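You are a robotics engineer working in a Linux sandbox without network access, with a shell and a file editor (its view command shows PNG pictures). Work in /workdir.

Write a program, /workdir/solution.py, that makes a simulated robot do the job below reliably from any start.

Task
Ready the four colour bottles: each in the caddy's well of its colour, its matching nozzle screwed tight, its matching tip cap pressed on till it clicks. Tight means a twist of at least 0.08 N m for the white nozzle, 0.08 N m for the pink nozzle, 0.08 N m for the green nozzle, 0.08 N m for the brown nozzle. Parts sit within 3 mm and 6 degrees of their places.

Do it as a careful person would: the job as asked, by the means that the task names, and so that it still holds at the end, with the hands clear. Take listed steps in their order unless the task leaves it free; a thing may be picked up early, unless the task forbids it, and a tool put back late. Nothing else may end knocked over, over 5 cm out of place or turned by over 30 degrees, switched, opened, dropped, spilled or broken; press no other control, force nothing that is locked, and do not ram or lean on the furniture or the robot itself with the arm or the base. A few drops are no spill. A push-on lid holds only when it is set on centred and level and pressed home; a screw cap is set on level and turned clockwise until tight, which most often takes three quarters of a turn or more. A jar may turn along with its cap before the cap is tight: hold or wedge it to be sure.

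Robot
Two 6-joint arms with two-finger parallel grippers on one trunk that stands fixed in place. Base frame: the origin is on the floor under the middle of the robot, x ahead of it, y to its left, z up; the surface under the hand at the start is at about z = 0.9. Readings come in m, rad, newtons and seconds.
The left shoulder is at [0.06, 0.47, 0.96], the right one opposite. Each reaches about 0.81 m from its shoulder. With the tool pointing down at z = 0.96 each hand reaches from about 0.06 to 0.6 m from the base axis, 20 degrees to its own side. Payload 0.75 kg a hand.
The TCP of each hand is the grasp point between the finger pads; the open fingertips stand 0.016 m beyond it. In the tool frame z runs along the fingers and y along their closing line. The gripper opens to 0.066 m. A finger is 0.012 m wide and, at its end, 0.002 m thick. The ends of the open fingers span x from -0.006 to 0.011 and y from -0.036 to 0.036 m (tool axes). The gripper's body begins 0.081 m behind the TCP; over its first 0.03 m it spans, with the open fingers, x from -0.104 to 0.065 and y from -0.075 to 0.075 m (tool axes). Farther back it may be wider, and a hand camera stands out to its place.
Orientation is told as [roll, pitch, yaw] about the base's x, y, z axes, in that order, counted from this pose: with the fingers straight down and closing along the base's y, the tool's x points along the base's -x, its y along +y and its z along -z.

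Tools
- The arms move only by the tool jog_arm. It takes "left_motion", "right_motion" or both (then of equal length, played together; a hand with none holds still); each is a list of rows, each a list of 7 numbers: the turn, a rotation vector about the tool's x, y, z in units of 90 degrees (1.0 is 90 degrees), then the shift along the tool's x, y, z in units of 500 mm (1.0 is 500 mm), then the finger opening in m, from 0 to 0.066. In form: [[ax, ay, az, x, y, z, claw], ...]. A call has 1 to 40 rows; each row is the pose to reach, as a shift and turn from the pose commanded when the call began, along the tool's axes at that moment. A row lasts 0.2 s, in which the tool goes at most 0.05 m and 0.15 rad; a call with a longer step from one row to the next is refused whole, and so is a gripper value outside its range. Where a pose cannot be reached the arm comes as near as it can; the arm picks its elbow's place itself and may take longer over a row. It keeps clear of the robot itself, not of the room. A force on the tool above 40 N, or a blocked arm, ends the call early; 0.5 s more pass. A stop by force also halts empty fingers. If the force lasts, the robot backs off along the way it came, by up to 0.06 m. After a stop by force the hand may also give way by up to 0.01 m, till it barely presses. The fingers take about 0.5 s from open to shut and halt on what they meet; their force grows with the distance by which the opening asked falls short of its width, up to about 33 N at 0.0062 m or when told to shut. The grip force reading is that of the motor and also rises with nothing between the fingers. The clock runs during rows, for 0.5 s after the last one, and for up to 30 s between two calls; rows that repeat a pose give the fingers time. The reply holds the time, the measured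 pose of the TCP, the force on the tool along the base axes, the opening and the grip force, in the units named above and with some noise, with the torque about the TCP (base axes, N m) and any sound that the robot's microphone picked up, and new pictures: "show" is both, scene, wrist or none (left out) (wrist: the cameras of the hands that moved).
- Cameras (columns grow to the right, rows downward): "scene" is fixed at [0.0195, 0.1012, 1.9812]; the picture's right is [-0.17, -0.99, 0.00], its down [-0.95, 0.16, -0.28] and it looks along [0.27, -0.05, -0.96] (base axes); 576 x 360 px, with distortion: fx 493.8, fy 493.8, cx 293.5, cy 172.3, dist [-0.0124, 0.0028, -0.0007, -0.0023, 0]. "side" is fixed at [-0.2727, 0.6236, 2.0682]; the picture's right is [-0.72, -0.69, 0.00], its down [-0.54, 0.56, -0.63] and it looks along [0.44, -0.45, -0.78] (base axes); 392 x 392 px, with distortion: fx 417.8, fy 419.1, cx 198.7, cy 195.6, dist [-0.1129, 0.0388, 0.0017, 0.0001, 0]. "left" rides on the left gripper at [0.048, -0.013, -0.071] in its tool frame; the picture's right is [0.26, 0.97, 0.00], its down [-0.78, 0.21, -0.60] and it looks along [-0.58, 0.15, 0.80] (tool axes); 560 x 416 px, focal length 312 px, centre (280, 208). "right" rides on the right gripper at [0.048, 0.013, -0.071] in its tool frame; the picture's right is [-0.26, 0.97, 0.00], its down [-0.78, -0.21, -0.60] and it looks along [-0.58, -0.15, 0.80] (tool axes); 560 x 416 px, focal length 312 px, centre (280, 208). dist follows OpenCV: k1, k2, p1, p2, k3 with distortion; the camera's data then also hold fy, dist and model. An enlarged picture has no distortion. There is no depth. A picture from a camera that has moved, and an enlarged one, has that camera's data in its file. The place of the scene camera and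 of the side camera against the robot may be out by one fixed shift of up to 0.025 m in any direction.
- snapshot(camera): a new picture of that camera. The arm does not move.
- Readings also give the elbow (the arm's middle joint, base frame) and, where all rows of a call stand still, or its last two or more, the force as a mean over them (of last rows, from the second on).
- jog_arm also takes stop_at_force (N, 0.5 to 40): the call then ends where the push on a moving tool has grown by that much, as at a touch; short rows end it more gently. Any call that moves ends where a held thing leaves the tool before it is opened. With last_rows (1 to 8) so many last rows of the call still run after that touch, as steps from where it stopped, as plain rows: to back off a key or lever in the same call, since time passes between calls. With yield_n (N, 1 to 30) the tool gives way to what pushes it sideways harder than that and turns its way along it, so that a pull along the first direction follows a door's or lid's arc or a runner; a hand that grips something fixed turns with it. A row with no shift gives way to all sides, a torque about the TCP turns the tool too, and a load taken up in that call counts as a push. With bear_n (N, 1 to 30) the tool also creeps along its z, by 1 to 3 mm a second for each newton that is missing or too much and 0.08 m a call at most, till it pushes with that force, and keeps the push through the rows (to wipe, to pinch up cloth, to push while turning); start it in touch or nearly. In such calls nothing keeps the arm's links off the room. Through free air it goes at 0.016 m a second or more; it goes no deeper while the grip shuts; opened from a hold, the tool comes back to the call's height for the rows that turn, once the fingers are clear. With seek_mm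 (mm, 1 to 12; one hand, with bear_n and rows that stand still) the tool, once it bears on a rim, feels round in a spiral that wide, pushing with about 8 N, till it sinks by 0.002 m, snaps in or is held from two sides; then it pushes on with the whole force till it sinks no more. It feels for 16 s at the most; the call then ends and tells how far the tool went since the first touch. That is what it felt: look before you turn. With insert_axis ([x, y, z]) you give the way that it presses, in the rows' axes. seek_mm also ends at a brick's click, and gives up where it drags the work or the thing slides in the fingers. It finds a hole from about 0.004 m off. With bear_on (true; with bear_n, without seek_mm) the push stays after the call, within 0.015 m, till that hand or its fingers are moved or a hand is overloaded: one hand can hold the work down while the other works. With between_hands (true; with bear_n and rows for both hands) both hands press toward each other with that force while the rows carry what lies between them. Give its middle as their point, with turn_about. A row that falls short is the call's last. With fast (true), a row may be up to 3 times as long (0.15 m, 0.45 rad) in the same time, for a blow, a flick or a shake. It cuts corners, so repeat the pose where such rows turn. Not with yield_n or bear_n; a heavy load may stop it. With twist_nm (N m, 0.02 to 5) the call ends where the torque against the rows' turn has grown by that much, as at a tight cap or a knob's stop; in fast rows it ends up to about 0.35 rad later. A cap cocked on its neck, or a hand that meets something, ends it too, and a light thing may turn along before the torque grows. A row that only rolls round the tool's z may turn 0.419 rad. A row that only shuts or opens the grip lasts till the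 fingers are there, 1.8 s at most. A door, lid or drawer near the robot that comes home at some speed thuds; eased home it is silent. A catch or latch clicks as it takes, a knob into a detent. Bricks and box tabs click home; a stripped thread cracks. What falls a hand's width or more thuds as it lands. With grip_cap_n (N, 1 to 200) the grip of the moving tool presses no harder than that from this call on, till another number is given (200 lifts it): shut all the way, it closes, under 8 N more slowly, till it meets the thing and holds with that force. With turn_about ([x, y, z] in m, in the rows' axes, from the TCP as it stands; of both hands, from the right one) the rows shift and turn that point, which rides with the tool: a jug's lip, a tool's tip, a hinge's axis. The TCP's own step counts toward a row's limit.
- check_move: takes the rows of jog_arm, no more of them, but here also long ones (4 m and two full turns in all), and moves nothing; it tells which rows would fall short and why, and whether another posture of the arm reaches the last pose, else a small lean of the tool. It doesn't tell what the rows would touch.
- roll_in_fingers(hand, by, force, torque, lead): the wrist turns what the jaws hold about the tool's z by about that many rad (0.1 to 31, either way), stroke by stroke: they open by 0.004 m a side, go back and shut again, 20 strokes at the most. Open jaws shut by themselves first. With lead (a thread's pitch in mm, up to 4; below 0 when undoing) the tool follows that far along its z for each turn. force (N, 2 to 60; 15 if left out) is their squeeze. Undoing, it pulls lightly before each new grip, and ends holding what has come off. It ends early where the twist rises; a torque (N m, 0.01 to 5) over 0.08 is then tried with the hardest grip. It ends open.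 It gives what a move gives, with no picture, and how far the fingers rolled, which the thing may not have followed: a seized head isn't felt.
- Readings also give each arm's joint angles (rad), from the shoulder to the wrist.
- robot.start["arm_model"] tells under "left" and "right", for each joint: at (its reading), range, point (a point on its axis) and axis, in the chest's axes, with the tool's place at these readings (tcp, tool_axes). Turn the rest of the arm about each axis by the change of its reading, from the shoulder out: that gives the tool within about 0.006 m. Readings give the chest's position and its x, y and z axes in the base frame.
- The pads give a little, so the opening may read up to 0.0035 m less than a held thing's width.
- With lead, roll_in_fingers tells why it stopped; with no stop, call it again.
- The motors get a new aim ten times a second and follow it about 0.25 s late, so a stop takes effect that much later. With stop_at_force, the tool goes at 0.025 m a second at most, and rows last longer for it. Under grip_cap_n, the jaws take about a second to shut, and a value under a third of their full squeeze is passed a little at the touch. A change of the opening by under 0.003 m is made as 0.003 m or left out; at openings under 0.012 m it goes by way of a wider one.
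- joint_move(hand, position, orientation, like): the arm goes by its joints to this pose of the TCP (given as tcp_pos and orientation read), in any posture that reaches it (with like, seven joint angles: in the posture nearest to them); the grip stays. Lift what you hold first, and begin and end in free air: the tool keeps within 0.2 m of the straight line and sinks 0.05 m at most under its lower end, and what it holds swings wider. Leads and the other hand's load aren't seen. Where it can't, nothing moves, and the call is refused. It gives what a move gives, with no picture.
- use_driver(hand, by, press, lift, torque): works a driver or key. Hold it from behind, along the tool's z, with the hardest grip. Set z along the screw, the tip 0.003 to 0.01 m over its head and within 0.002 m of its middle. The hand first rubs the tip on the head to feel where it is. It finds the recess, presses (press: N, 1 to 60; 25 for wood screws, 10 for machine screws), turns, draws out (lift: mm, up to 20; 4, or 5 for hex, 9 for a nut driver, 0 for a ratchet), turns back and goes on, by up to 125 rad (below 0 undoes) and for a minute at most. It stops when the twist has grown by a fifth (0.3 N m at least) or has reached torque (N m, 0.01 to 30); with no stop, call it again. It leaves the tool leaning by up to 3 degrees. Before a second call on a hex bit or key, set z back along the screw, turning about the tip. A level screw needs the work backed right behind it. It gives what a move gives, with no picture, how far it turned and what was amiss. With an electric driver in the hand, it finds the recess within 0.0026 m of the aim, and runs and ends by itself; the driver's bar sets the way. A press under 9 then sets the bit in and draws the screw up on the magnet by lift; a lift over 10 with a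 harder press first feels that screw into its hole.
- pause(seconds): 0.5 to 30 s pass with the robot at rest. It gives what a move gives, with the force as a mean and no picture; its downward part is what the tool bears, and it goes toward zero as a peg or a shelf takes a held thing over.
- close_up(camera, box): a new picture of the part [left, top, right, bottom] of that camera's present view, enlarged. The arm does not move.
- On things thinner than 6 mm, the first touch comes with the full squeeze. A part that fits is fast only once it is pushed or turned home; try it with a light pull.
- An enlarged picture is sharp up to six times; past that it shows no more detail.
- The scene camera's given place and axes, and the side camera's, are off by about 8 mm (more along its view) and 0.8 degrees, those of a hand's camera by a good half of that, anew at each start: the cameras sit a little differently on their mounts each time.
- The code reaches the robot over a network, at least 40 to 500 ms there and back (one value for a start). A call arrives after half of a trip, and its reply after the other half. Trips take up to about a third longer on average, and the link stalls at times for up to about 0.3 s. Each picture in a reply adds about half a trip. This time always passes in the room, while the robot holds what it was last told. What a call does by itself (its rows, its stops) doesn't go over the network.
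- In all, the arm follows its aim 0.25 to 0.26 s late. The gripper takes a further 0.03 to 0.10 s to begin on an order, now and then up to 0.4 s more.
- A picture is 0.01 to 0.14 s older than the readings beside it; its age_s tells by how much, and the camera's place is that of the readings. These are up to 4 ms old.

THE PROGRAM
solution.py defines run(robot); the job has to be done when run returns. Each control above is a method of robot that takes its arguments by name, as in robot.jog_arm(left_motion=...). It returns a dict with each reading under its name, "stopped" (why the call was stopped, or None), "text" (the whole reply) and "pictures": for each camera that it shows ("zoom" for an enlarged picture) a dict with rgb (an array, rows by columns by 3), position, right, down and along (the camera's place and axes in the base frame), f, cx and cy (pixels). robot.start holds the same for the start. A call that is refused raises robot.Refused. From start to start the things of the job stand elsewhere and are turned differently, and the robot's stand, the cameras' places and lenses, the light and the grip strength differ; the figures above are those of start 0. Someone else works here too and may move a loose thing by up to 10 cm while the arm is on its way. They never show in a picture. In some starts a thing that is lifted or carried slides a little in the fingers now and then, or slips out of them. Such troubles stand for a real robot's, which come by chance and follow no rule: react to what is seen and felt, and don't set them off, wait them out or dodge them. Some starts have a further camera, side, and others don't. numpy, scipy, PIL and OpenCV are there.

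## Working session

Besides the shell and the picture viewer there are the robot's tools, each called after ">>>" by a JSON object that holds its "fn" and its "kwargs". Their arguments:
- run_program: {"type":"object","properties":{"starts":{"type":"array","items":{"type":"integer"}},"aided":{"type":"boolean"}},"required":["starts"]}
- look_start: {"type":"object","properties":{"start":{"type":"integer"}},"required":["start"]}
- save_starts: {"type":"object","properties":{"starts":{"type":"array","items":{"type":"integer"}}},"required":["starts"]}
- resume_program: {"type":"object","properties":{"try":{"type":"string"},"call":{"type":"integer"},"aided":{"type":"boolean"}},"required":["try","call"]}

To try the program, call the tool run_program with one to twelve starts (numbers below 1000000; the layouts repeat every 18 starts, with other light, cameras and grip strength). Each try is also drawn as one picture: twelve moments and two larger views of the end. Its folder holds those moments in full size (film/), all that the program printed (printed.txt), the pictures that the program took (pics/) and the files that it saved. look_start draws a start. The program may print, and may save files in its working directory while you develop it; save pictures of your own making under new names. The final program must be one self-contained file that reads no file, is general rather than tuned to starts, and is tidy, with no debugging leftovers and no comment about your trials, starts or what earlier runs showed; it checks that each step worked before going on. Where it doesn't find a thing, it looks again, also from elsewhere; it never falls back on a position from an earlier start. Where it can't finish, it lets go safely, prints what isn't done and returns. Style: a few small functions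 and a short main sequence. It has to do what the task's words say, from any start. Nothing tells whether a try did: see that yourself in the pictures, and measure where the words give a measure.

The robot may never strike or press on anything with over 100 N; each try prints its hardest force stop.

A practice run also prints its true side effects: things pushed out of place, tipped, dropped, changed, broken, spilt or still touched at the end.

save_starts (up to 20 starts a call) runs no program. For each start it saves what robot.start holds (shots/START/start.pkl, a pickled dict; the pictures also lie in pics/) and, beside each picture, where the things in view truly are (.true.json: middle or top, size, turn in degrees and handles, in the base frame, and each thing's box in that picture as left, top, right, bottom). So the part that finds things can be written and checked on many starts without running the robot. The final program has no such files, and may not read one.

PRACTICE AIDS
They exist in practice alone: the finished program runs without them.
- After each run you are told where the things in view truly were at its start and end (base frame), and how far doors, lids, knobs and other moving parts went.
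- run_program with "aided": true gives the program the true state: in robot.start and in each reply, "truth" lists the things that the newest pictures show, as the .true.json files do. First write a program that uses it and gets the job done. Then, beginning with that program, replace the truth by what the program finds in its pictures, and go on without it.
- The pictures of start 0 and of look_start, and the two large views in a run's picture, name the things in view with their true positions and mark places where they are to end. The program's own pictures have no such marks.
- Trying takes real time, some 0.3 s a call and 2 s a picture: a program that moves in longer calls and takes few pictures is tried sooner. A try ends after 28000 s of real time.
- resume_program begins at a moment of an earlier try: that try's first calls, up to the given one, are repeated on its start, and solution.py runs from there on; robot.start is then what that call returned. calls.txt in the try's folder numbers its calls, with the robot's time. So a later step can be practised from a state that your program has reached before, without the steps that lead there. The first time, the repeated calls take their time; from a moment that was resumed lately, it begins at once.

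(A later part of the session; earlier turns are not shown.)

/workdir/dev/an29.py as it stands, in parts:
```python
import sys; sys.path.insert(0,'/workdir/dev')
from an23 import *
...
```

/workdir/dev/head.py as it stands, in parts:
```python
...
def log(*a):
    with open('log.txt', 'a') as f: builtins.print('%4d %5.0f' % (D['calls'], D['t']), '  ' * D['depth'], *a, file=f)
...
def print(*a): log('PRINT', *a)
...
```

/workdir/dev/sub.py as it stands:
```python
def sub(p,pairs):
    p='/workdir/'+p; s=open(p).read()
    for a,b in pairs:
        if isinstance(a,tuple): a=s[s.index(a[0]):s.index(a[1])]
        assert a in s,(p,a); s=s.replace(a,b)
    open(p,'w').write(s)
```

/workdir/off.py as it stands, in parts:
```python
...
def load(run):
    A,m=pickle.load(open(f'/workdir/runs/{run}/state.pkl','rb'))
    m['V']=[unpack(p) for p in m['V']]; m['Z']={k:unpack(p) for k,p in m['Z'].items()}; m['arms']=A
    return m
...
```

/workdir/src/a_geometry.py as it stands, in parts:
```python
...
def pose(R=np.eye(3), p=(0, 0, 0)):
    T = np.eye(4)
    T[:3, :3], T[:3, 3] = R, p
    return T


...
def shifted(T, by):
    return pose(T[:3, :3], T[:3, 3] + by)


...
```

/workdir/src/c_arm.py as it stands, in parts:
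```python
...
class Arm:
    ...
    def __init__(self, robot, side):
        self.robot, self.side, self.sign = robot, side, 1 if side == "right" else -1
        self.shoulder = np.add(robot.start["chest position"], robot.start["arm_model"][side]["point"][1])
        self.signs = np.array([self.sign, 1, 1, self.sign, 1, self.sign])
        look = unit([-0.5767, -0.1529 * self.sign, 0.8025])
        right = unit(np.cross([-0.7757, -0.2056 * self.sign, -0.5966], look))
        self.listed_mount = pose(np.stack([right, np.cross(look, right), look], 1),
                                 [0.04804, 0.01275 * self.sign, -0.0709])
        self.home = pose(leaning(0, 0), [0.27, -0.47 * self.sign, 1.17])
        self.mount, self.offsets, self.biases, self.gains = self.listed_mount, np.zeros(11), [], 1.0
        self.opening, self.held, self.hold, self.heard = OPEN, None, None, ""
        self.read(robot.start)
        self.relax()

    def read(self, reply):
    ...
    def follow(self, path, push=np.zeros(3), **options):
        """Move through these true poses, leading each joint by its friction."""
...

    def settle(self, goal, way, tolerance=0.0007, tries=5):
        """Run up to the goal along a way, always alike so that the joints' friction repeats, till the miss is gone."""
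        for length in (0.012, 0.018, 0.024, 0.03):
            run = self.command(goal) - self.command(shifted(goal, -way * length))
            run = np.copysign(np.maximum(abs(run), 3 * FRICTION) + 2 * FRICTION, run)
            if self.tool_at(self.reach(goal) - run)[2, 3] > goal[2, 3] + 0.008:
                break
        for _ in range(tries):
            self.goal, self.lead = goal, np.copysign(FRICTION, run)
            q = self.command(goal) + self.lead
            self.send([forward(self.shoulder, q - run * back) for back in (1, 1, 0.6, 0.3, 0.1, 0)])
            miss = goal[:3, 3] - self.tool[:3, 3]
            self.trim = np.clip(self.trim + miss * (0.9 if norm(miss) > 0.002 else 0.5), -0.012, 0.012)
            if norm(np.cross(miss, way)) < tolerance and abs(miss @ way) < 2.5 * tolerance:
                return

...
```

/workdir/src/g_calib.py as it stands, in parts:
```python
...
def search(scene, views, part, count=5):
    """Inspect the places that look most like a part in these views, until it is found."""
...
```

```bash
cd /workdir && for s in 2 3 6; do echo "== $s"; n=$(grep -n "not tight yet" runs/052_start$s/log.txt | head -1 | cut -d: -f1); awk -v n=$n 'NR>n-32 && NR<n+18' runs/052_start$s/log.txt | grep "stroke\|observe\|PRINT\|saved" | grep -v '!!' | cut -c1-150; done
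```

```text
== 2
 525  1114  observe white nozzle share 1.00 moved [-0.4 -0.3  0.6] 0.3deg est-truth [1.6 1.9 1.1] z0.9300 tilt 0/0
 539  1137  observe white bottle share 0.98 moved [ 0.2  0.5 -0.2] 0.2deg est-truth [1.7 2.8 0.3] z0.9710 tilt 0/0
 545  1144  observe white nozzle share 0.90 moved [ 0.5 -0.8  0.7] 0.2deg est-truth [2.4 2.1 0.6] z1.0450 tilt 0/0
 545  1144  stroke right lean 15 118
 547  1150  observe white nozzle share 0.96 moved [0.  0.  0.4] 0.1deg est-truth [2.4 2.1 1. ] z1.0450 tilt 0/0
 556  1164  stroke 15/15 False right p [ 348.7  -27.9 1045.6] F [-2.8 -5.  -2.2] M [ 0.04 -0.07 -0.06] w 35.5
 563  1179  stroke 15/15 False right p [ 350.1  -30.2 1048.3] F [-2.2 -5.6 -2. ] M [0.04 0.01 0.  ] w 36.2
 570  1193  stroke 15/15 False right p [ 350.3  -27.8 1044.5] F [1.6 0.9 1.2] M [-0.01  0.07 -0.02] w 35.8
 577  1207  stroke 15/15 False right p [ 349.   -29.7 1044.4] F [-1.8 -5.5 -2.5] M [ 0.05  0.02 -0.03] w 35.8
 584  1221  stroke 15/15 False right p [ 351.2  -28.9 1043.2] F [1.1 1.  0.8] M [-0.01  0.04 -0.08] w 35.8
 591  1237  stroke 15/15 False right p [ 350.5  -30.  1041.5] F [ 0.2  0.8 -0.4] M [-0.01  0.05 -0.06] w 35.8
 598  1252  stroke 15/15 False right p [ 348.5  -29.4 1044.2] F [-0.2 -1.  -0.5] M [0.06 0.01 0.02] w 36.2
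 605  1266  stroke 15/15 False right p [ 349.1  -29.6 1042.3] F [-0.3 -0.8 -0.5] M [-0.02  0.03 -0.03] w 35.8
 612  1282  stroke 15/15 False right p [ 349.5  -26.1 1033.2] F [0.8 3.3 1.5] M [-0.04  0.03  0.01] w 35.8
 617  1290  observe white nozzle share 0.94 moved [-0.7  0.5  0.9] 0.2deg est-truth [1.7 1.6 0.5] z1.0410 tilt 0/0
 617  1290  PRINT the white nozzle is not tight yet
 618  1290  observe white nozzle share 0.93 moved [-0.2 -0.3 -3.3] 0.2deg est-truth [1.7 1.6 0.6] z1.0410 tilt 0/0
 618  1290  stroke right lean 15 118
 620  1293  observe white nozzle share 0.89 moved [ 0.2  0.  -0.3] 0.1deg est-truth [1.9 1.6 0.3] z1.0410 tilt 0/0
 629  1307  stroke 0/15 True right p [ 348.9  -29.2 1039.8] F [0.  1.2 0.5] M [-0.02  0.01 -0.02] w 36.2
 636  1316  stroke 4/15 True right p [ 349.3  -27.1 1031.7] F [-0.2 -0.2 -0.3] M [ 0.04 -0.01 -0.02] w 35.8
 643  1326  stroke 2/15 True right p [ 349.7  -29.7 1033. ] F [-1.1 -1.4 -0.3] M [ 0.03 -0.03 -0.04] w 35.5
 648  1332  observe white nozzle share 0.93 moved [-0.8  0.1  0.8] 0.2deg est-truth [2.1 2.7 0.4] z1.0410 tilt 0/0
 648  1332  == saved ready_nozzle white nozzle True
 651  1340  observe brown tip cap share 1.00 moved [-0.2  1.  -1.4] 0.1deg est-truth [ 2.4  1.9 -1.9] z0.9150 tilt 90/90
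== 3
 277   701  stroke 0/18 True right p [ 409.2 -190.5 1040.2] F [0.7 0.7 0. ] M [ 0.    0.06 -0.02] w 35.9
 282   707  observe brown nozzle share 0.98 moved [ 0.5 -0.3  0.1] 0.1deg est-truth [-1.9 -3.  -0.3] z1.0410 tilt 0/0
 282   707  == saved ready_nozzle brown nozzle True
 285   720  observe green nozzle share 0.99 moved [ 0.4  0.3 -0.3] 0.2deg est-truth [-0.7 -3.4 -0.3] z0.9150 tilt 90/90
 296   744  observe green bottle share 0.70 moved [0.1 0.4 0.2] 0.1deg est-truth [-0.7 -2.9  0.7] z0.9710 tilt 0/0
 302   754  observe green nozzle share 1.00 moved [-1.6 -0.2  1.3] 0.6deg est-truth [-2.3 -2.   1.6] z1.0450 tilt 0/1
 302   754  stroke right lean 0 142
 305   766  observe green nozzle share 0.99 moved [ 1.  -0.8 -0.8] 0.3deg est-truth [-1.3 -2.9  0.8] z1.0450 tilt 0/0
 315   791  stroke 18/18 False right p [ 412.6 -122.4 1043.5] F [-1.2 -0.7 -0.2] M [ 0.02 -0.01  0.03] w 35.5
 322   810  stroke 18/18 False right p [ 411.8 -122.3 1044.7] F [-3.1 -2.3 -2.1] M [ 0.03 -0.03 -0.01] w 35.9
 329   829  stroke 18/18 False right p [ 412.9 -121.1 1043.2] F [-0.9 -0.4 -0.2] M [-0.05  0.04 -0.05] w 35.5
 335   847  stroke 13/18 True right p [ 410.1 -121.3 1040. ] F [-3.7 -2.2 -2.9] M [ 0.04 -0.04 -0.06] w 35.9
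 342   866  stroke 18/18 False right p [ 413.  -120.7 1044.6] F [-0.9 -0.7 -1.3] M [-0.01  0.   -0.02] w 35.9
 349   882  stroke 7/18 True right p [ 406.7 -123.5 1040.6] F [-1.7 -2.6 -1.6] M [ 0.04 -0.02 -0.03] w 35.5
 356   899  stroke 18/18 False right p [ 411.8 -122.3 1041.3] F [3.  2.3 0.5] M [-0.01 -0.02  0.01] w 35.9
 363   916  stroke 18/18 False right p [ 413.2 -122.6 1039.5] F [2.2 2.7 2.1] M [-0.09  0.03 -0.04] w 35.9
 368   926  observe green nozzle share 0.98 moved [ 1.2 -0.4  0.4] 0.4deg est-truth [-1.1 -3.3  0. ] z1.0410 tilt 0/0
 368   926  PRINT the green nozzle is not tight yet
 369   926  observe green nozzle share 1.00 moved [ 0.7 -1.5 -4.3] 0.4deg est-truth [-1.  -3.3  0.1] z1.0410 tilt 0/0
 369   926  stroke right lean 0 142
 371   931  observe green nozzle share 0.99 moved [ 0.1 -0.2 -0.1] 0.0deg est-truth [-0.9 -3.5 -0.1] z1.0410 tilt 0/0
 379   946  stroke 0/18 True right p [ 408.7 -127.4 1039. ] F [1.9 2.5 2.5] M [-0.04  0.    0.01] w 41.8
 386   957  stroke 0/18 True right p [ 409.6 -125.6 1038.9] F [1.9 1.9 0.6] M [0.   0.04 0.04] w 41.8
 391   963  observe green nozzle share 1.00 moved [-0.7 -0.6  0.5] 0.4deg est-truth [-1.6 -3.1  0.1] z1.0410 tilt 0/0
 391   963  == saved ready_nozzle green nozzle True
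 395   979  observe pink nozzle share 1.00 moved [0.2 0.4 0.4] 0.3deg est-truth [-1.3 -3.4  0.4] z0.9150 tilt 90/90
 409  1011  observe pink bottle share 0.63 moved [-0.7  0.1 -0.1] 0.2deg est-truth [-1.  -2.8  0.4] z0.9710 tilt 0/0
== 6
 522  1045  observe white bottle share 0.88 moved [-0.3  0.1  0.4] 0.0deg est-truth [-2.2 -3.4  0.9] z0.9710 tilt 0/0
 528  1053  observe white nozzle share 0.97 moved [-1.8 -1.   0.8] 0.5deg est-truth [-3.  -4.4  1.3] z1.0450 tilt 0/0
 528  1053  stroke left lean 30 111
 533  1071  observe white nozzle share 0.91 moved [ 0.5 -0.1 -0.3] 0.2deg est-truth [-2.4 -4.6  1. ] z1.0450 tilt 0/1
 542  1087  stroke 14/14 False left p [ 478.4   78.4 1042.7] F [ 5.4 -3.3  1. ] M [-0.02  0.   -0.02] w 35.9
 549  1102  stroke 14/14 False left p [ 476.8   75.9 1043.8] F [ 3.2 -1.6 -0.2] M [-0.03 -0.03 -0.02] w 35.9
 556  1118  stroke 14/14 False left p [ 478.6   76.3 1043.8] F [-2.9  2.  -2.3] M [-0.02  0.02 -0.01] w 35.9
 563  1132  stroke 14/14 False left p [ 477.5   77.3 1042. ] F [ 4.9 -2.7  1.3] M [ 0.04 -0.06  0.  ] w 35.9
 570  1146  stroke 12/14 True left p [ 478.2   75.9 1040.6] F [ 1.1 -1.9  0.4] M [0.06 0.03 0.02] w 35.9
 577  1160  stroke 14/14 False left p [ 476.9   77.7 1040.5] F [-1.8  1.6 -0.6] M [-0.04 -0.02 -0.02] w 35.9
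 584  1175  stroke 14/14 False left p [ 476.8   76.6 1036.7] F [ 5.8 -3.7  1.5] M [0.04 0.03 0.01] w 35.9
 591  1189  stroke 14/14 False left p [ 476.2   75.3 1039.6] F [ 5.  -2.5  2.2] M [ 0.02  0.02 -0.02] w 35.9
 598  1204  stroke 14/14 False left p [ 475.1   76.4 1039.3] F [ 5.1 -3.5  1.8] M [ 0.   -0.04 -0.02] w 35.9
 605  1219  stroke 14/14 False left p [ 476.    75.2 1035.7] F [ 5.1 -4.7  1.6] M [0.05 0.03 0.  ] w 35.9
 610  1226  observe white nozzle share 0.92 moved [1.  0.5 0.6] 0.3deg est-truth [-2.5 -4.   0.2] z1.0410 tilt 0/0
 610  1226  PRINT the white nozzle is not tight yet
 611  1226  observe white nozzle share 0.89 moved [-0.3 -0.6 -4.2] 0.6deg est-truth [-2.5 -4.   0.3] z1.0410 tilt 0/1
 611  1226  stroke left lean 30 111
 613  1230  observe white nozzle share 0.92 moved [-0.2 -0.2  0.1] 0.0deg est-truth [-2.7 -4.2  0.4] z1.0410 tilt 0/1
 623  1246  stroke 1/14 True left p [ 470.3   69.9 1041.4] F [ 2.2 -3.2  1.3] M [0.04 0.   0.01] w 35.9
 630  1255  stroke 1/14 True left p [ 470.7   70.5 1038.5] F [ 1.2 -3.   1.5] M [0.05 0.03 0.02] w 35.9
 635  1261  observe white nozzle share 0.91 moved [-0.5  0.4  0.6] 0.5deg est-truth [-2.3 -4.8  0.2] z1.0410 tilt 0/1
 635  1261  == saved ready_nozzle white nozzle True
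 639  1276  observe brown tip cap share 0.98 moved [-1.2 -0.7 -0.4] 1.1deg est-truth [-4.1 -4.4 -0.6] z0.9150 tilt 90/88
 651  1299  observe brown nozzle share 0.97 moved [ 0.1 -0.5  1.9] 0.3deg est-truth [-3.8 -4.4  1.5] z1.0410 tilt 0/0
```

```bash
cd /workdir && ls runs/052_start6 | grep -v "^[dfs]0\|^[dfs]1" ; cat runs/052_start6/printed.txt | head; ls; grep "torque grew" runs/052_start6/log.txt | head -3 | cut -c1-400; for s in 1 2 3 5 6 7 11 12 14 15 16; do echo -n "$s: "; grep "stroke\|saved ready_nozzle" runs/052_start$s/log.txt | grep -v '!!' | awk '/saved/{printf "| "; next} /lean/{printf "[%s%s] ", substr($4,1,1), $6; next} {split($4,a,"/"); printf "%s ", ($5=="True"? a[1] "!" : "-")}'; echo; done
```

```text
calls.txt
clutter.png
film
film.png
log.txt
pics
printed.txt
settle.txt
solution.py
undone: []
__pycache__
build.sh
dev
layouts.pkl
lg.sh
mont.py
off.py
old
pics
plot.py
poses.pkl
reach.py
runs
shots
solution.py
src
start0
tools_truth.py
v
 271   583    !! jog_arm stopped in row 6 (right hand): the torque grew by the amount asked; the commanded pose is now the measured one stopped in row 6 (right hand): the torque grew by the amount asked; the commanded pose is now the measured one
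 277   591    !! jog_arm stopped in row 4 (right hand): the torque grew by the amount asked; the commanded pose is now the measured one stopped in row 4 (right hand): the torque grew by the amount asked; the commanded pose is now the measured one
 410   809    !! jog_arm stopped in row 6 (right hand): the torque grew by the amount asked; the commanded pose is now the measured one stopped in row 6 (right hand): the torque grew by the amount asked; the commanded pose is now the measured one
1: [r15] - - - 14! 2! | [r15] - - - - - - 9! 2! | [l30] - - - - 8! 0! | [l15] - - - - 2! 0! | 
2: [l0] - - - 14! - - 1! 0! | [l0] - - - 14! 5! - 2! 0! | [l15] - - - - 4! 0! | [r15] - - - - - - - - - [r15] 0! 4! 2! | 
3: [r0] - - - 14! 0! | [r0] - - - 13! - 7! - - [r0] 0! 0! | [r15] - - - - - - 10! 1! | [l30] - - - - - 4! 1! | 
5: [r15] - - - 14! 1! | [r15] - - - - - - 9! 1! | [l45] - - - - - - 1! 1! | [l30] - - - - - 6! - 2! 0! | 
6: [r15] - - - - - 4! 1! | [r30] - - - - - - - - - - - - - 4! 1! | [l45] - - - - - 3! 2! | [l30] - - - - 12! - - - - - [l30] 1! 1! | 
7: [l15] - - - 14! 0! | [l15] - - - - 8! 0! | [r15] - - - - 11! 5! 0! | [r0] - - - 15! 1! | 
11: [r30] - - - - 5! 0! | [l30] - - - - - 8! 0! | [l15] - - - 4! 9! 2! | [l0] - - - 14! 2! | 
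12: [r30] - - - - 7! 2! | [l45] - - - - - - 9! 0! | [l45] - - - - - - - - - - [l45] 0! 1! | [l30] - - - - - 2! 0! | 
14: [r0] - - - 16! 0! | [r0] - - - 15! 1! | [r15] - - - 14! 3! | [l30] - - - 15! - 0! 2! | 
15: [l30] - - - - - 4! 2! | [l15] - - - - - - - - [l15] - - - 5! 0! | [l0] - - - - - - - [l0] 0! 2! | [l0] - 1! - - 14! 0! | 
16: [r0] - - - 14! 1! | [r15] - - - - - 4! 2! | [l30] - 5! - 7! - 6! 2! | [l15] - 7! - - 6! 2! | 
```

```bash
cd /workdir && ls runs/052_start6/pics | tail -4; ls runs/052_start6/film | head -20; python3 - <<'EOF'
import json,glob
f=sorted(glob.glob('shots/6/pics/*scene*.true.json'))[0]
for t in json.load(open(f)):
    if 'white' in t['name'] or 'caddy' in t['name']: print(t)
EOF
ls runs | head -50 | tr '\n' ' '
```

```text
792_zoom.json
792_zoom.png
794_zoom.json
794_zoom.png
00_0s.png
01_44s.png
02_97s.png
03_139s.png
04_230s.png
05_334s.png
06_524s.png
07_716s.png
08_883s.png
09_1040s.png
10_1287s.png
11_1485s.png
002_start5 003_start0 004_start0 004_start1 004_start3 005_start0 006_start1 006_start6 007_start0 008_start0 009_start0 010_start0 011_start0 012_start0 013_start0 014_start0 015_start0 016_start0 017_start0 018_start0 019_start0 020_start0 021_start0 022_start0 022_start21 022_start42 023_start0 024_start12 024_start8 025_start12 025_start13 025_start7 025_start8 026_start12 027_start10 027_start11 027_start12 027_start13 027_start14 027_start3 027_start7 027_start8 028_start0 028_start8 029_start0 030_start0 031_start0 032_start0 033_start0 034_start1 Traceback (most recent call last):
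  File "<stdin>", line 4, in <module>
TypeError: string indices must be integers, not 'str'
```

```bash
cd /workdir && python3 - <<'EOF'
import json,glob
f=sorted(glob.glob('shots/6/pics/*scene*.true.json'))[0]
d=json.load(open(f))
for k,v in d.items():
    if isinstance(v,list):
        for t in v:
            if 'white' in t['name'] or 'caddy' in t['name']: print(t)
    else: print(k,v)
EOF
grep -n "stroke\|push" runs/052_start6/log.txt | grep -v '!!' | awk '$2>575 && $2<632' | cut -c1-190
```

```text
time_s 0.0
{'name': 'colour caddy', 'centre': [0.47, -0.023, 0.921], 'size': [0.288, 0.09, 0.042], 'yaw': -92.0, 'tilt': 0, 'foot_top_z': [0.9, 0.942], 'box': [265, 171, 408, 245]}
{'name': 'white squeeze bottle', 'centre': [0.5, 0.19, 0.967], 'size': [0.045, 0.045, 0.119], 'yaw': -100.0, 'tilt': 0, 'foot_top_z': [0.908, 1.027], 'box': [422, 182, 458, 206]}
{'name': 'white nozzle', 'centre': [0.495, -0.36, 0.93], 'size': [0.03, 0.03, 0.045], 'yaw': -90.0, 'tilt': 0, 'foot_top_z': [0.908, 0.953], 'box': [178, 254, 194, 269]}
{'name': 'white tip cap', 'centre': [0.451, -0.327, 0.914], 'size': [0.013, 0.013, 0.019], 'yaw': 115.0, 'tilt': 90, 'foot_top_z': [0.908, 0.921], 'box': [192, 232, 202, 241]}
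175: 577  1160  stroke 14/14 False left p [ 476.9   77.7 1040.5] F [-1.8  1.6 -0.6] M [-0.04 -0.02 -0.02] w 35.9
176: 582  1172    push [ -0.  -4. -21.] off [-0.5 -0.2  0.5] [-0.1 -0.9  0.4] left p [ 477.5   76.4 1040.9] F [ 1.   6.3 18.4] M [-0.04 -0.2   0.27] w 29.1
177: 584  1175  stroke 14/14 False left p [ 476.8   76.6 1036.7] F [ 5.8 -3.7  1.5] M [0.04 0.03 0.01] w 35.9
178: 589  1187    push [ -0.  -5. -23.] off [-1.2 -2.  -0.1] [-0.  -0.5  0.3] left p [ 476.9   74.6 1040.3] F [-1.1  6.3 20.1] M [-0.1  -0.22  0.23] w 28.9
179: 591  1189  stroke 14/14 False left p [ 476.2   75.3 1039.6] F [ 5.  -2.5  2.2] M [ 0.02  0.02 -0.02] w 35.9
180: 596  1202    push [ -0.  -5. -25.] off [-1.4 -1.1 -0.1] [ 0.1 -0.8  0.6] left p [ 476.7   75.5 1040.4] F [ 0.3  7.9 21.9] M [ 0.02 -0.22  0.31] w 28.9
181: 598  1204  stroke 14/14 False left p [ 475.1   76.4 1039.3] F [ 5.1 -3.5  1.8] M [ 0.   -0.04 -0.02] w 35.9
182: 603  1216    push [ -0.  -5. -25.] off [-1.7 -1.4 -0.2] [-0.  -0.7  0.4] left p [ 476.3   75.2 1040.3] F [-0.4  6.2 21.4] M [-0.07 -0.33  0.28] w 28.9
183: 605  1219  stroke 14/14 False left p [ 476.    75.2 1035.7] F [ 5.1 -4.7  1.6] M [0.05 0.03 0.  ] w 35.9
187: 611  1226  stroke left lean 30 111
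191: 623  1246  stroke 1/14 True left p [ 470.3   69.9 1041.4] F [ 2.2 -3.2  1.3] M [0.04 0.   0.01] w 35.9
193: 630  1255  stroke 1/14 True left p [ 470.7   70.5 1038.5] F [ 1.2 -3.   1.5] M [0.05 0.03 0.02] w 35.9
```

```bash
cd /workdir && cat > dev/strokes.py <<'EOF'
import sys,re
for run in sys.argv[1:]:
    out=[];last=None
    for l in open(f'runs/{run}/log.txt'):
        if '!!' in l: continue
        if ' push ' in l: last=l
        elif 'stroke' in l and 'lean' in l: out.append('\n  [%s%s]'%(l.split()[3][0],l.split()[5]))
        elif ' stroke ' in l:
            w=l.split()
            if w[4]=='True': out.append(w[3].split('/')[0]+'!')
            else:
                F=re.search(r'F \[(.*?)\]',last).group(1).split(); M=re.search(r'M \[(.*?)\]',last).group(1).split()
                out.append('%.2f(%.0f)'%(float(M[2]),float(F[2])))
    print(run,*out)
EOF
python3 dev/strokes.py 052_start{1,2,3,6,12,15,16}
```

```text
052_start1 
  [r15] 0.09(12) 0.08(12) 0.07(11) 14! 2! 
  [r15] 0.09(10) 0.07(12) 0.06(14) 0.08(12) 0.09(12) 0.10(12) 9! 2! 
  [l30] 0.11(11) 0.12(13) 0.05(13) 0.09(13) 8! 0! 
  [l15] 0.08(11) 0.08(11) 0.08(13) 0.20(13) 2! 0!
052_start2 
  [l0] 0.04(11) 0.03(14) 0.06(12) 14! 0.13(19) 0.16(15) 1! 0! 
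  [l0] 0.06(13) 0.07(11) 0.07(11) 14! 5! 0.20(15) 2! 0! 
  [l15] 0.05(10) 0.08(13) 0.10(11) 0.06(13) 4! 0! 
  [r15] 0.09(11) 0.10(12) 0.10(11) 0.10(13) 0.17(15) 0.18(16) 0.23(18) 0.26(20) 0.19(16) 
  [r15] 0! 4! 2!
052_start3 
  [r0] 0.03(12) 0.07(13) 0.07(10) 14! 0! 
  [r0] 0.04(11) 0.04(12) 0.03(10) 13! 0.20(22) 7! 0.23(21) 0.22(21) 
  [r0] 0! 0! 
  [r15] 0.06(10) 0.05(11) 0.06(8) 0.06(11) 0.04(10) 0.10(9) 10! 1! 
  [l30] 0.06(15) 0.09(12) 0.06(14) 0.06(13) 0.08(16) 4! 1!
052_start6 
  [r15] 0.07(9) 0.04(11) 0.04(9) 0.03(11) 0.03(12) 4! 1! 
  [r30] 0.08(15) 0.07(13) 0.10(13) 0.10(14) 0.05(14) 0.08(14) 0.10(14) 0.06(14) 0.10(13) 0.05(15) 0.09(15) 0.07(15) 0.06(15) 4! 1! 
  [l45] 0.13(14) 0.12(14) 0.13(15) 0.13(15) 0.07(16) 3! 2! 
  [l30] 0.07(10) 0.12(12) 0.10(12) 0.09(12) 12! 0.21(18) 0.27(18) 0.23(20) 0.31(22) 0.28(21) 
  [l30] 1! 1!
052_start12 
  [r30] 0.07(11) 0.11(10) 0.11(11) 0.11(10) 7! 2! 
  [l45] 0.10(14) 0.17(14) 0.13(15) 0.14(15) 0.17(14) 0.12(16) 9! 0! 
  [l45] 0.10(16) 0.11(15) 0.09(16) 0.07(14) 0.10(16) 0.29(16) 0.29(18) 0.31(20) 0.29(21) 0.30(22) 
  [l45] 0! 1! 
  [l30] 0.12(11) 0.09(11) 0.10(12) 0.12(12) 0.10(13) 2! 0!
052_start15 
  [l30] 0.11(12) 0.07(12) 0.07(9) 0.12(10) 0.11(14) 4! 2! 
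  [l15] 0.08(11) 0.07(10) 0.09(10) 0.14(11) 0.20(14) 0.15(17) 0.20(17) 0.22(17) 
  [l15] 0.23(18) 0.25(19) 0.20(18) 5! 0! 
  [l0] 0.10(13) 0.07(8) 0.09(13) 0.20(11) 0.21(15) 0.22(13) 0.21(16) 
  [l0] 0! 2! 
  [l0] 0.06(10) 1! 0.05(13) 0.07(12) 14! 0!
052_start16 
  [r0] 0.05(12) 0.08(12) 0.05(11) 14! 1! 
  [r15] 0.04(10) 0.06(10) 0.03(11) 0.08(12) 0.10(12) 4! 2! 
  [l30] 0.13(12) 5! 0.08(15) 7! 0.08(15) 6! 2! 
  [l15] 0.09(11) 7! 0.09(14) 0.05(14) 6! 2!
```

```bash
cd /workdir && for s in 1 2 3 5 6 7 11 12 14 15 16; do grep -B3 "## MOVED" runs/052_start$s/log.txt | grep -B3 "MOVED.*bottle" | grep -v '!!' | sed "s/^/$s: /" | cut -c1-170; done | head -60
```

```text
3:  432  1064    push [ -0.  -3. -15.] off [ 0.7 -2.5  1.2] [-0.3  0.6 -0.1] right p [ 414.8  -57.7 1045.2] F [-2.7  0.8 10.9] M [0.39 0.07 0.05] w 28.9
3:  434  1067  stroke 10/10 False right p [ 414.4  -57.7 1051.3] F [-3.9 -5.2 -1.8] M [ 0.05 -0.03  0.02] w 35.9
3:  439  1078    push [ -0.  -3. -15.] off [-0.3 -1.1 -2.6] [-0.8  1.2  0.1] right p [ 413.7  -56.2 1040.8] F [-1.8  1.3  8.1] M [0.38 0.22 0.06] w 28.5
3:  440  1079    ## MOVED pink bottle [0.415, -0.053, 0.972] -> [0.414, -0.053, 0.979] tilt 3
3:  441  1081    ## MOVED pink bottle [0.414, -0.053, 0.979] -> [0.417, -0.052, 0.971] tilt 0
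6:  520  1042  hold white nozzle share 0.96 moved [ 0.1  0.1 -0.4] 0.4deg est-truth [-2.2 -2.9  0.3] z1.0740 tilt 1/0
6:  522  1045  observe white bottle share 0.88 moved [-0.3  0.1  0.4] 0.0deg est-truth [-2.2 -3.4  0.9] z0.9710 tilt 0/0
6:  524  1049  lowered 0.6 off [-0.5  1.2  0.6] right p [ 474.4   71.8 1041.9] F [6.3 6.4 1.3] M [-0.04  0.   -0.01] w 28.9
6:  526  1051  ## MOVED white bottle [0.48, 0.078, 0.977] -> [0.48, 0.078, 0.971] tilt 0
14:  431   875  observe white nozzle share 0.90 moved [ 0.4 -0.5 -0.5] 0.3deg est-truth [-1.6 -1.1  0.8] z1.0450 tilt 0/0
14:  437   885  closed in [-0.4  0.2  1.2] left p [ 342.9   10.5 1046.1] F [ 2.6 -5.8  1.4] M [ 0.08  0.02 -0.02] w 36.7
14:  440   893    push [  0.  -3. -15.] off [0.4 0.2 0.5] [-0.1  0.2  0. ] left p [ 348.8   13.6 1044.3] F [-1.3  3.6 10.1] M [-0.16 -0.24  0.03] w 28.8
14:  442   895    ## MOVED white bottle [0.348, 0.012, 0.977] -> [0.348, 0.011, 0.971] tilt 0
16:  452   906  hold white nozzle share 0.98 moved [-0.3 -0.1 -0. ] 0.2deg est-truth [-7.4  0.   0.3] z1.0710 tilt 0/0
16:  455   910  observe white bottle share 0.82 moved [-0.9  0.5  0.4] 0.1deg est-truth [-7.1  0.3  0.9] z0.9710 tilt 0/0
16:  457   913  lowered 1.1 off [-0.1  0.8  1.1] right p [ 396.6   96.7 1042.3] F [ 5.7  4.8 -0.3] M [ 0.   -0.17  0.04] w 29.1
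16:  458   914  ## MOVED white bottle [0.404, 0.101, 0.972] -> [0.404, 0.1, 0.978] tilt 1
16:  459   915  ## MOVED white bottle [0.404, 0.1, 0.978] -> [0.405, 0.1, 0.971] tilt 0
16: --
16:  622  1223    push [ -0.  -0. -20.] off [-1.  -2.2 -2.2] [-1.2  0.7  0.2] right p [ 393.3   92.9 1072.7] F [ 1.3  1.7 18.3] M [ 0.25 -0.18 -0.04] w 12.2
16:  623  1224  pressed True right p [ 391.7   90.7 1077.9] F [-2.2 -3.  -3.5] M [ 0.16 -0.1  -0.02] w 12.2
16:  625  1226  ## MOVED white bottle [0.402, 0.097, 0.982] -> [0.405, 0.1, 0.971] tilt 0
```

```bash
cd /workdir && python3 - <<'EOF'
import glob,re,numpy as np
seen=set()
for f in sorted(glob.glob('runs/0[345]*/log.txt')):
    run=f.split('/')[1]; L=open(f).read().split('\n')
    for i,l in enumerate(L):
        m=re.search(r'## MOVED (.*?) \[(.*?)\] -> \[(.*?)\] tilt (\S+)',l)
        if m:
            a,b=(np.array(eval(m.group(k))) for k in (2,3))
            key=(run[4:],m.group(1))
            if np.linalg.norm((a-b)[:2])>.02 and abs(a[2]-b[2])<.003 and key not in seen:
                seen.add(key); prev=[x for x in L[:i] if ' plan ' in x or 'saved' in x][-1:]
                print(run,l.split()[:2],m.group(1),a,((b-a)*1e3).round(),m.group(4),'|',prev[0][11:60] if prev else '')
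EOF
ls -d runs/*/ | sed 's/.*_//' | sort | uniq -c | tr '\n' ' '
```

```text
035_start8 ['677', '1199'] white tip cap [ 0.399 -0.369  0.914] [ -6. -26.   1.] 90 |  plan brown tip cap right lean 90 roll 0 None
035_start8 ['787', '1383'] green nozzle [ 0.42  -0.301  1.037] [22. 18.  1.] 15 |  plan green tip cap right lean 30 roll 0 None
052_start2 ['524', '1114'] white tip cap [ 0.359 -0.27   0.915] [-28.  84.   0.] 90 |  plan white nozzle right lean 15 roll 0 None
     26 start0/       4 start1/       3 start10/       3 start11/       5 start12/      12 start13/       2 start14/       1 start15/       1 start16/       2 start2/       1 start21/       4 start3/       7 start4/       1 start42/       3 start5/       3 start6/       4 start7/       9 start8/       4 start9/ 
```

```bash
cd /workdir && grep -h "PRINT" runs/052*/log.txt runs/04[3-6]*/log.txt | cut -c12- | sed 's/white\|pink\|green\|brown/X/; s/\[.*//; s/row [0-9]*/row/' | cut -c1-110 | sort | uniq -c | sort -rn; for f in $(grep -l "slipped out\|left the" runs/0[345]*/log.txt); do echo "== $f"; grep -B4 -A3 "PRINT.*\(slipped out\|left the\)" $f | cut -c1-160 | head -9; done
```

```text
     15  PRINT the X nozzle is not tight yet
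     12  PRINT All four bottles are ready.
      7  PRINT the X tip cap did not click
      4  PRINT the X nozzle was not found
      3  PRINT the X tip cap is no longer where it was
      3  PRINT the X bottle was not found
      2  PRINT the left arm cannot reach 
      2  PRINT the X bottle does not go into its place
      1  PRINT the right arm was stopped in row (right hand): the held thing left the tool; the commanded pose is now 
      1  PRINT the left arm was stopped in row (left hand): the held thing left the tool; the commanded pose is now th
      1  PRINT the X nozzle is no longer where it was
      1  PRINT the X nozzle does not sit in its place
      1  PRINT the X bottle does not sit in its place
      1  PRINT Not done: X tip cap
== runs/035_start8/log.txt
 165   355  observe pink bottle share 0.88 moved [ 0.9  0.1 -0.3] 0.3deg est-truth [ 4.5 -4.5  1.3] z0.9670 tilt 0/0
 171   361  closed in [-0.9 -0.1 -1.9] left p [ 362.9  190.4 1028.9] F [-1.2 -1.1 -1.5] M [ 0.02 -0.02  0.05] w 33.6
 174   364  hold pink bottle share 0.94 moved [-0.4  1.1 -1.4] 0.1deg est-truth [ 4.6 -5.1  1.2] z0.9910 tilt 1/0
 175   367  !! jog_arm stopped in row 4 (left hand): the held thing left the tool; the commanded pose is now the measured one stopped in row 4 (left hand): the 
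 175   367  PRINT the left arm was stopped in row 4 (left hand): the held thing left the tool; the commanded pose is now the measured one
 181   376  inspect bottle pink share 0.95 moved [0.2 2.1 1.1] 0.5deg est-truth [ 4.3 -5.1  1.6] z0.9670 tilt 0/1
 181   376  plan pink bottle left lean 45 roll 0 None
 183   383  observe pink bottle share 0.83 moved [ 0.3 -0.  -0.1] 0.2deg est-truth [ 4.6 -5.1  1.5] z0.9670 tilt 0/0
== runs/052_start12/log.txt
 649  1211  observe green tip cap share 1.00 moved [-0.6 -0.1  1.3] 0.3deg est-truth [-4.   1.3  1.9] z0.9060 tilt 90/90
 654  1220  closed in [-0.4  0.  -0.7] right p [ 571.8 -411.4  919. ] F [0.3 0.2 0.4] M [-0.02  0.04  0.02] w 22.2
 657  1222  hold green tip cap share 1.00 moved [-0.2 -0.1  0.9] 0.8deg est-truth [-4.7  1.3  1.7] z0.9260 tilt 90/91
 659  1232  !! jog_arm stopped in row 21 (right hand): the held thing left the tool; the commanded pose is now the measured one heard: thud | stopped in row 21 
 659  1232  PRINT the right arm was stopped in row 21 (right hand): the held thing left the tool; the commanded pose is now the measured one
 665  1241  inspect tip cap white share 0.10 moved [12.9 -7.5 -2.9] 90.0deg est-truth [-4.7  1.9  0.5] z0.9170 tilt 0/0
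 668  1246  inspect tip cap pink share 0.60 moved [ 1.5 -9.  -0.1] 0.2deg est-truth [-5.3  2.1  0.5] z0.9060 tilt 90/90
 702  1312  inspect tip cap green share 0.91 moved [ 0.8 -1.2 -1. ] 0.2deg est-truth [-4.5  1.5 -0.5] z0.9100 tilt 0/0
== runs/052_start2/log.txt
 120   287  plan brown bottle left lean 0 roll 1 None
 124   301  observe brown bottle share 0.99 moved [0.1 0.4 0.2] 0.4deg est-truth [0.7 3.6 0.8] z0.9670 tilt 0/0
 127   306  closed in [ 0.2 -0.6  0.8] left p [ 398.6  381.6 1032. ] F [0.5 0.2 0.8] M [-0.01  0.04  0.02] w 33.9
 129   309  !! jog_arm stopped in row 4 (left hand): the held thing left the tool; the commanded pose is now the measured one stopped in row 4 (left hand): the 
 129   309  PRINT the left arm was stopped in row 4 (left hand): the held thing left the tool; the commanded pose is now the measured one
 136   320  inspect bottle brown share 0.83 moved [-1.8 -1.   1.2] 0.3deg est-truth [1.4 2.4 0.6] z0.9670 tilt 0/0
 136   320  plan brown bottle left lean 0 roll 1 None
 140   336  observe brown bottle share 0.96 moved [-0.5  0.5  0.1] 0.3deg est-truth [0.8 2.9 0.7] z0.9670 tilt 0/0
```

```bash
cd /workdir && cat dev/sub.py; cat off.py | head -20; cat dev/m2.py; cat build.sh; cat > /tmp/e1.py <<'EOF'
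import sys; sys.path.insert(0,'/workdir/dev')
from sub import sub
sub('src/c_arm.py', [
(('''        self.listed_mount = pose(np.stack([right''', '''        self.home ='''),
'''        self.mount = pose(np.stack([right, np.cross(look, right), look], 1), [0.04804, 0.01275 * self.sign, -0.0709])
        lens = robot.start["pictures"][side]
        ahead = np.subtract(lens["position"], robot.start[side + "_tcp_pos"]) @ lens["along"] - self.mount[:3, 3] @ look
        self.listed_mount = shifted(self.mount, look * ahead * (abs(ahead) > 0.001))
'''),
('''        self.mount, self.offsets, self.biases, self.gains = self.listed_mount, np.zeros(11), [], 1.0
''','''        self.offsets, self.biases, self.gains = np.zeros(11), [], 1.0
'''),
('''    def settle(self, goal''','''    def ease(self):
        """Stop pushing, and stay where the tool has come to."""
        self.goal = self.tool
        self.follow([self.goal] * 2)

    def settle(self, goal'''),
])
EOF
python3 /tmp/e1.py; sed -n 10,28p src/c_arm.py
```

```text
def sub(p,pairs):
    p='/workdir/'+p; s=open(p).read()
    for a,b in pairs:
        if isinstance(a,tuple): a=s[s.index(a[0]):s.index(a[1])]
        assert a in s,(p,a); s=s.replace(a,b)
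    open(p,'w').write(s)
import glob,pickle,sys,json
src=''.join(open(f).read() for f in sorted(glob.glob('/workdir/src/[a-y]_*.py')))
exec(compile(src,'lib','exec'))
np.set_printoptions(precision=4, suppress=True, linewidth=220)
from mont import mont
def log(*a): pass
def unpack(p):
    v=View(p,p["T"]); v.rgb=p["rgb"]; v.free=p['free'].astype(np.float32); return v
def load(run):
    A,m=pickle.load(open(f'/workdir/runs/{run}/state.pkl','rb'))
    m['V']=[unpack(p) for p in m['V']]; m['Z']={k:unpack(p) for k,p in m['Z'].items()}; m['arms']=A
    return m
def bgr(im): return np.clip(im,0,255).astype(np.uint8)[...,::-1].copy()
def drawn(view, items, text=''):
    im = bgr(view.rgb)
    for shape, T in items:
        for q in np.clip(shape.outline(view, T)[1], -9, 2000): cv2.circle(im, (int(q[0] * 4) - 2, int(q[1] * 4) - 2), 6, (0, 255, 255), -1, cv2.LINE_AA, 2)
    cv2.putText(im,text,(4,400),0,1,(0,0,255),2)
    return im
SH={'bottle':BOTTLE,'nozzle':NOZZLE,'cap':CAP}
def run(robot):
    robot = Spy(robot); scene = Scene(robot); restore(scene, '/workdir/runs/046_start4/s0747.pkl'); D['scene'] = scene
    global press
    def press(arm, slip):
        tool = arm.tool
        log('lean', angle(tool[:3, 2], -UP) / DEG, arm.side)
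        for force in (4, 9, 12) if part.presses < NP else (9, 14, 17, 20, 23, 27, 32):
            if "snap" not in arm.heard:
                arm.follow([tool] * 3, -UP * force); t = D['truth']['green tip cap']; log('     cap', t['centre'], t['tilt'])
        arm.follow([arm.tool] * 2)
        return "snap" in arm.heard
    part = scene.parts[CAP, 'green']; D['cur'] = str(part); NP = 6
    for k in range(7):
        try: press_top(scene, part); break
        except Trouble as e: log(e)
        except Exception: log(traceback.format_exc()); break
#!/bin/bash
# build.sh experiment.py... : library + development helpers + the experiment;  build.sh : the final program
cd /workdir
if [ $# = 0 ]; then cat src/*.py > solution.py; else cat src/*.py dev/head.py "$@" > solution.py; fi
python3 -m py_compile solution.py; python3 -m pyflakes solution.py 2>/dev/null | grep -i "undefined" ; true
    """One arm: its calibration, where its tool truly is, and its moves."""

    def __init__(self, robot, side):
        self.robot, self.side, self.sign = robot, side, 1 if side == "right" else -1
        self.shoulder = np.add(robot.start["chest position"], robot.start["arm_model"][side]["point"][1])
        self.signs = np.array([self.sign, 1, 1, self.sign, 1, self.sign])
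        look = unit([-0.5767, -0.1529 * self.sign, 0.8025])
        right = unit(np.cross([-0.7757, -0.2056 * self.sign, -0.5966], look))
        self.mount = pose(np.stack([right, np.cross(look, right), look], 1), [0.04804, 0.01275 * self.sign, -0.0709])
        lens = robot.start["pictures"][side]
        ahead = np.subtract(lens["position"], robot.start[side + "_tcp_pos"]) @ lens["along"] - self.mount[:3, 3] @ look
        self.listed_mount = shifted(self.mount, look * ahead * (abs(ahead) > 0.001))
        self.home = pose(leaning(0, 0), [0.27, -0.47 * self.sign, 1.17])
        self.offsets, self.biases, self.gains = np.zeros(11), [], 1.0
        self.opening, self.held, self.hold, self.heard = OPEN, None, None, ""
        self.read(robot.start)
        self.relax()

    def read(self, reply):
```

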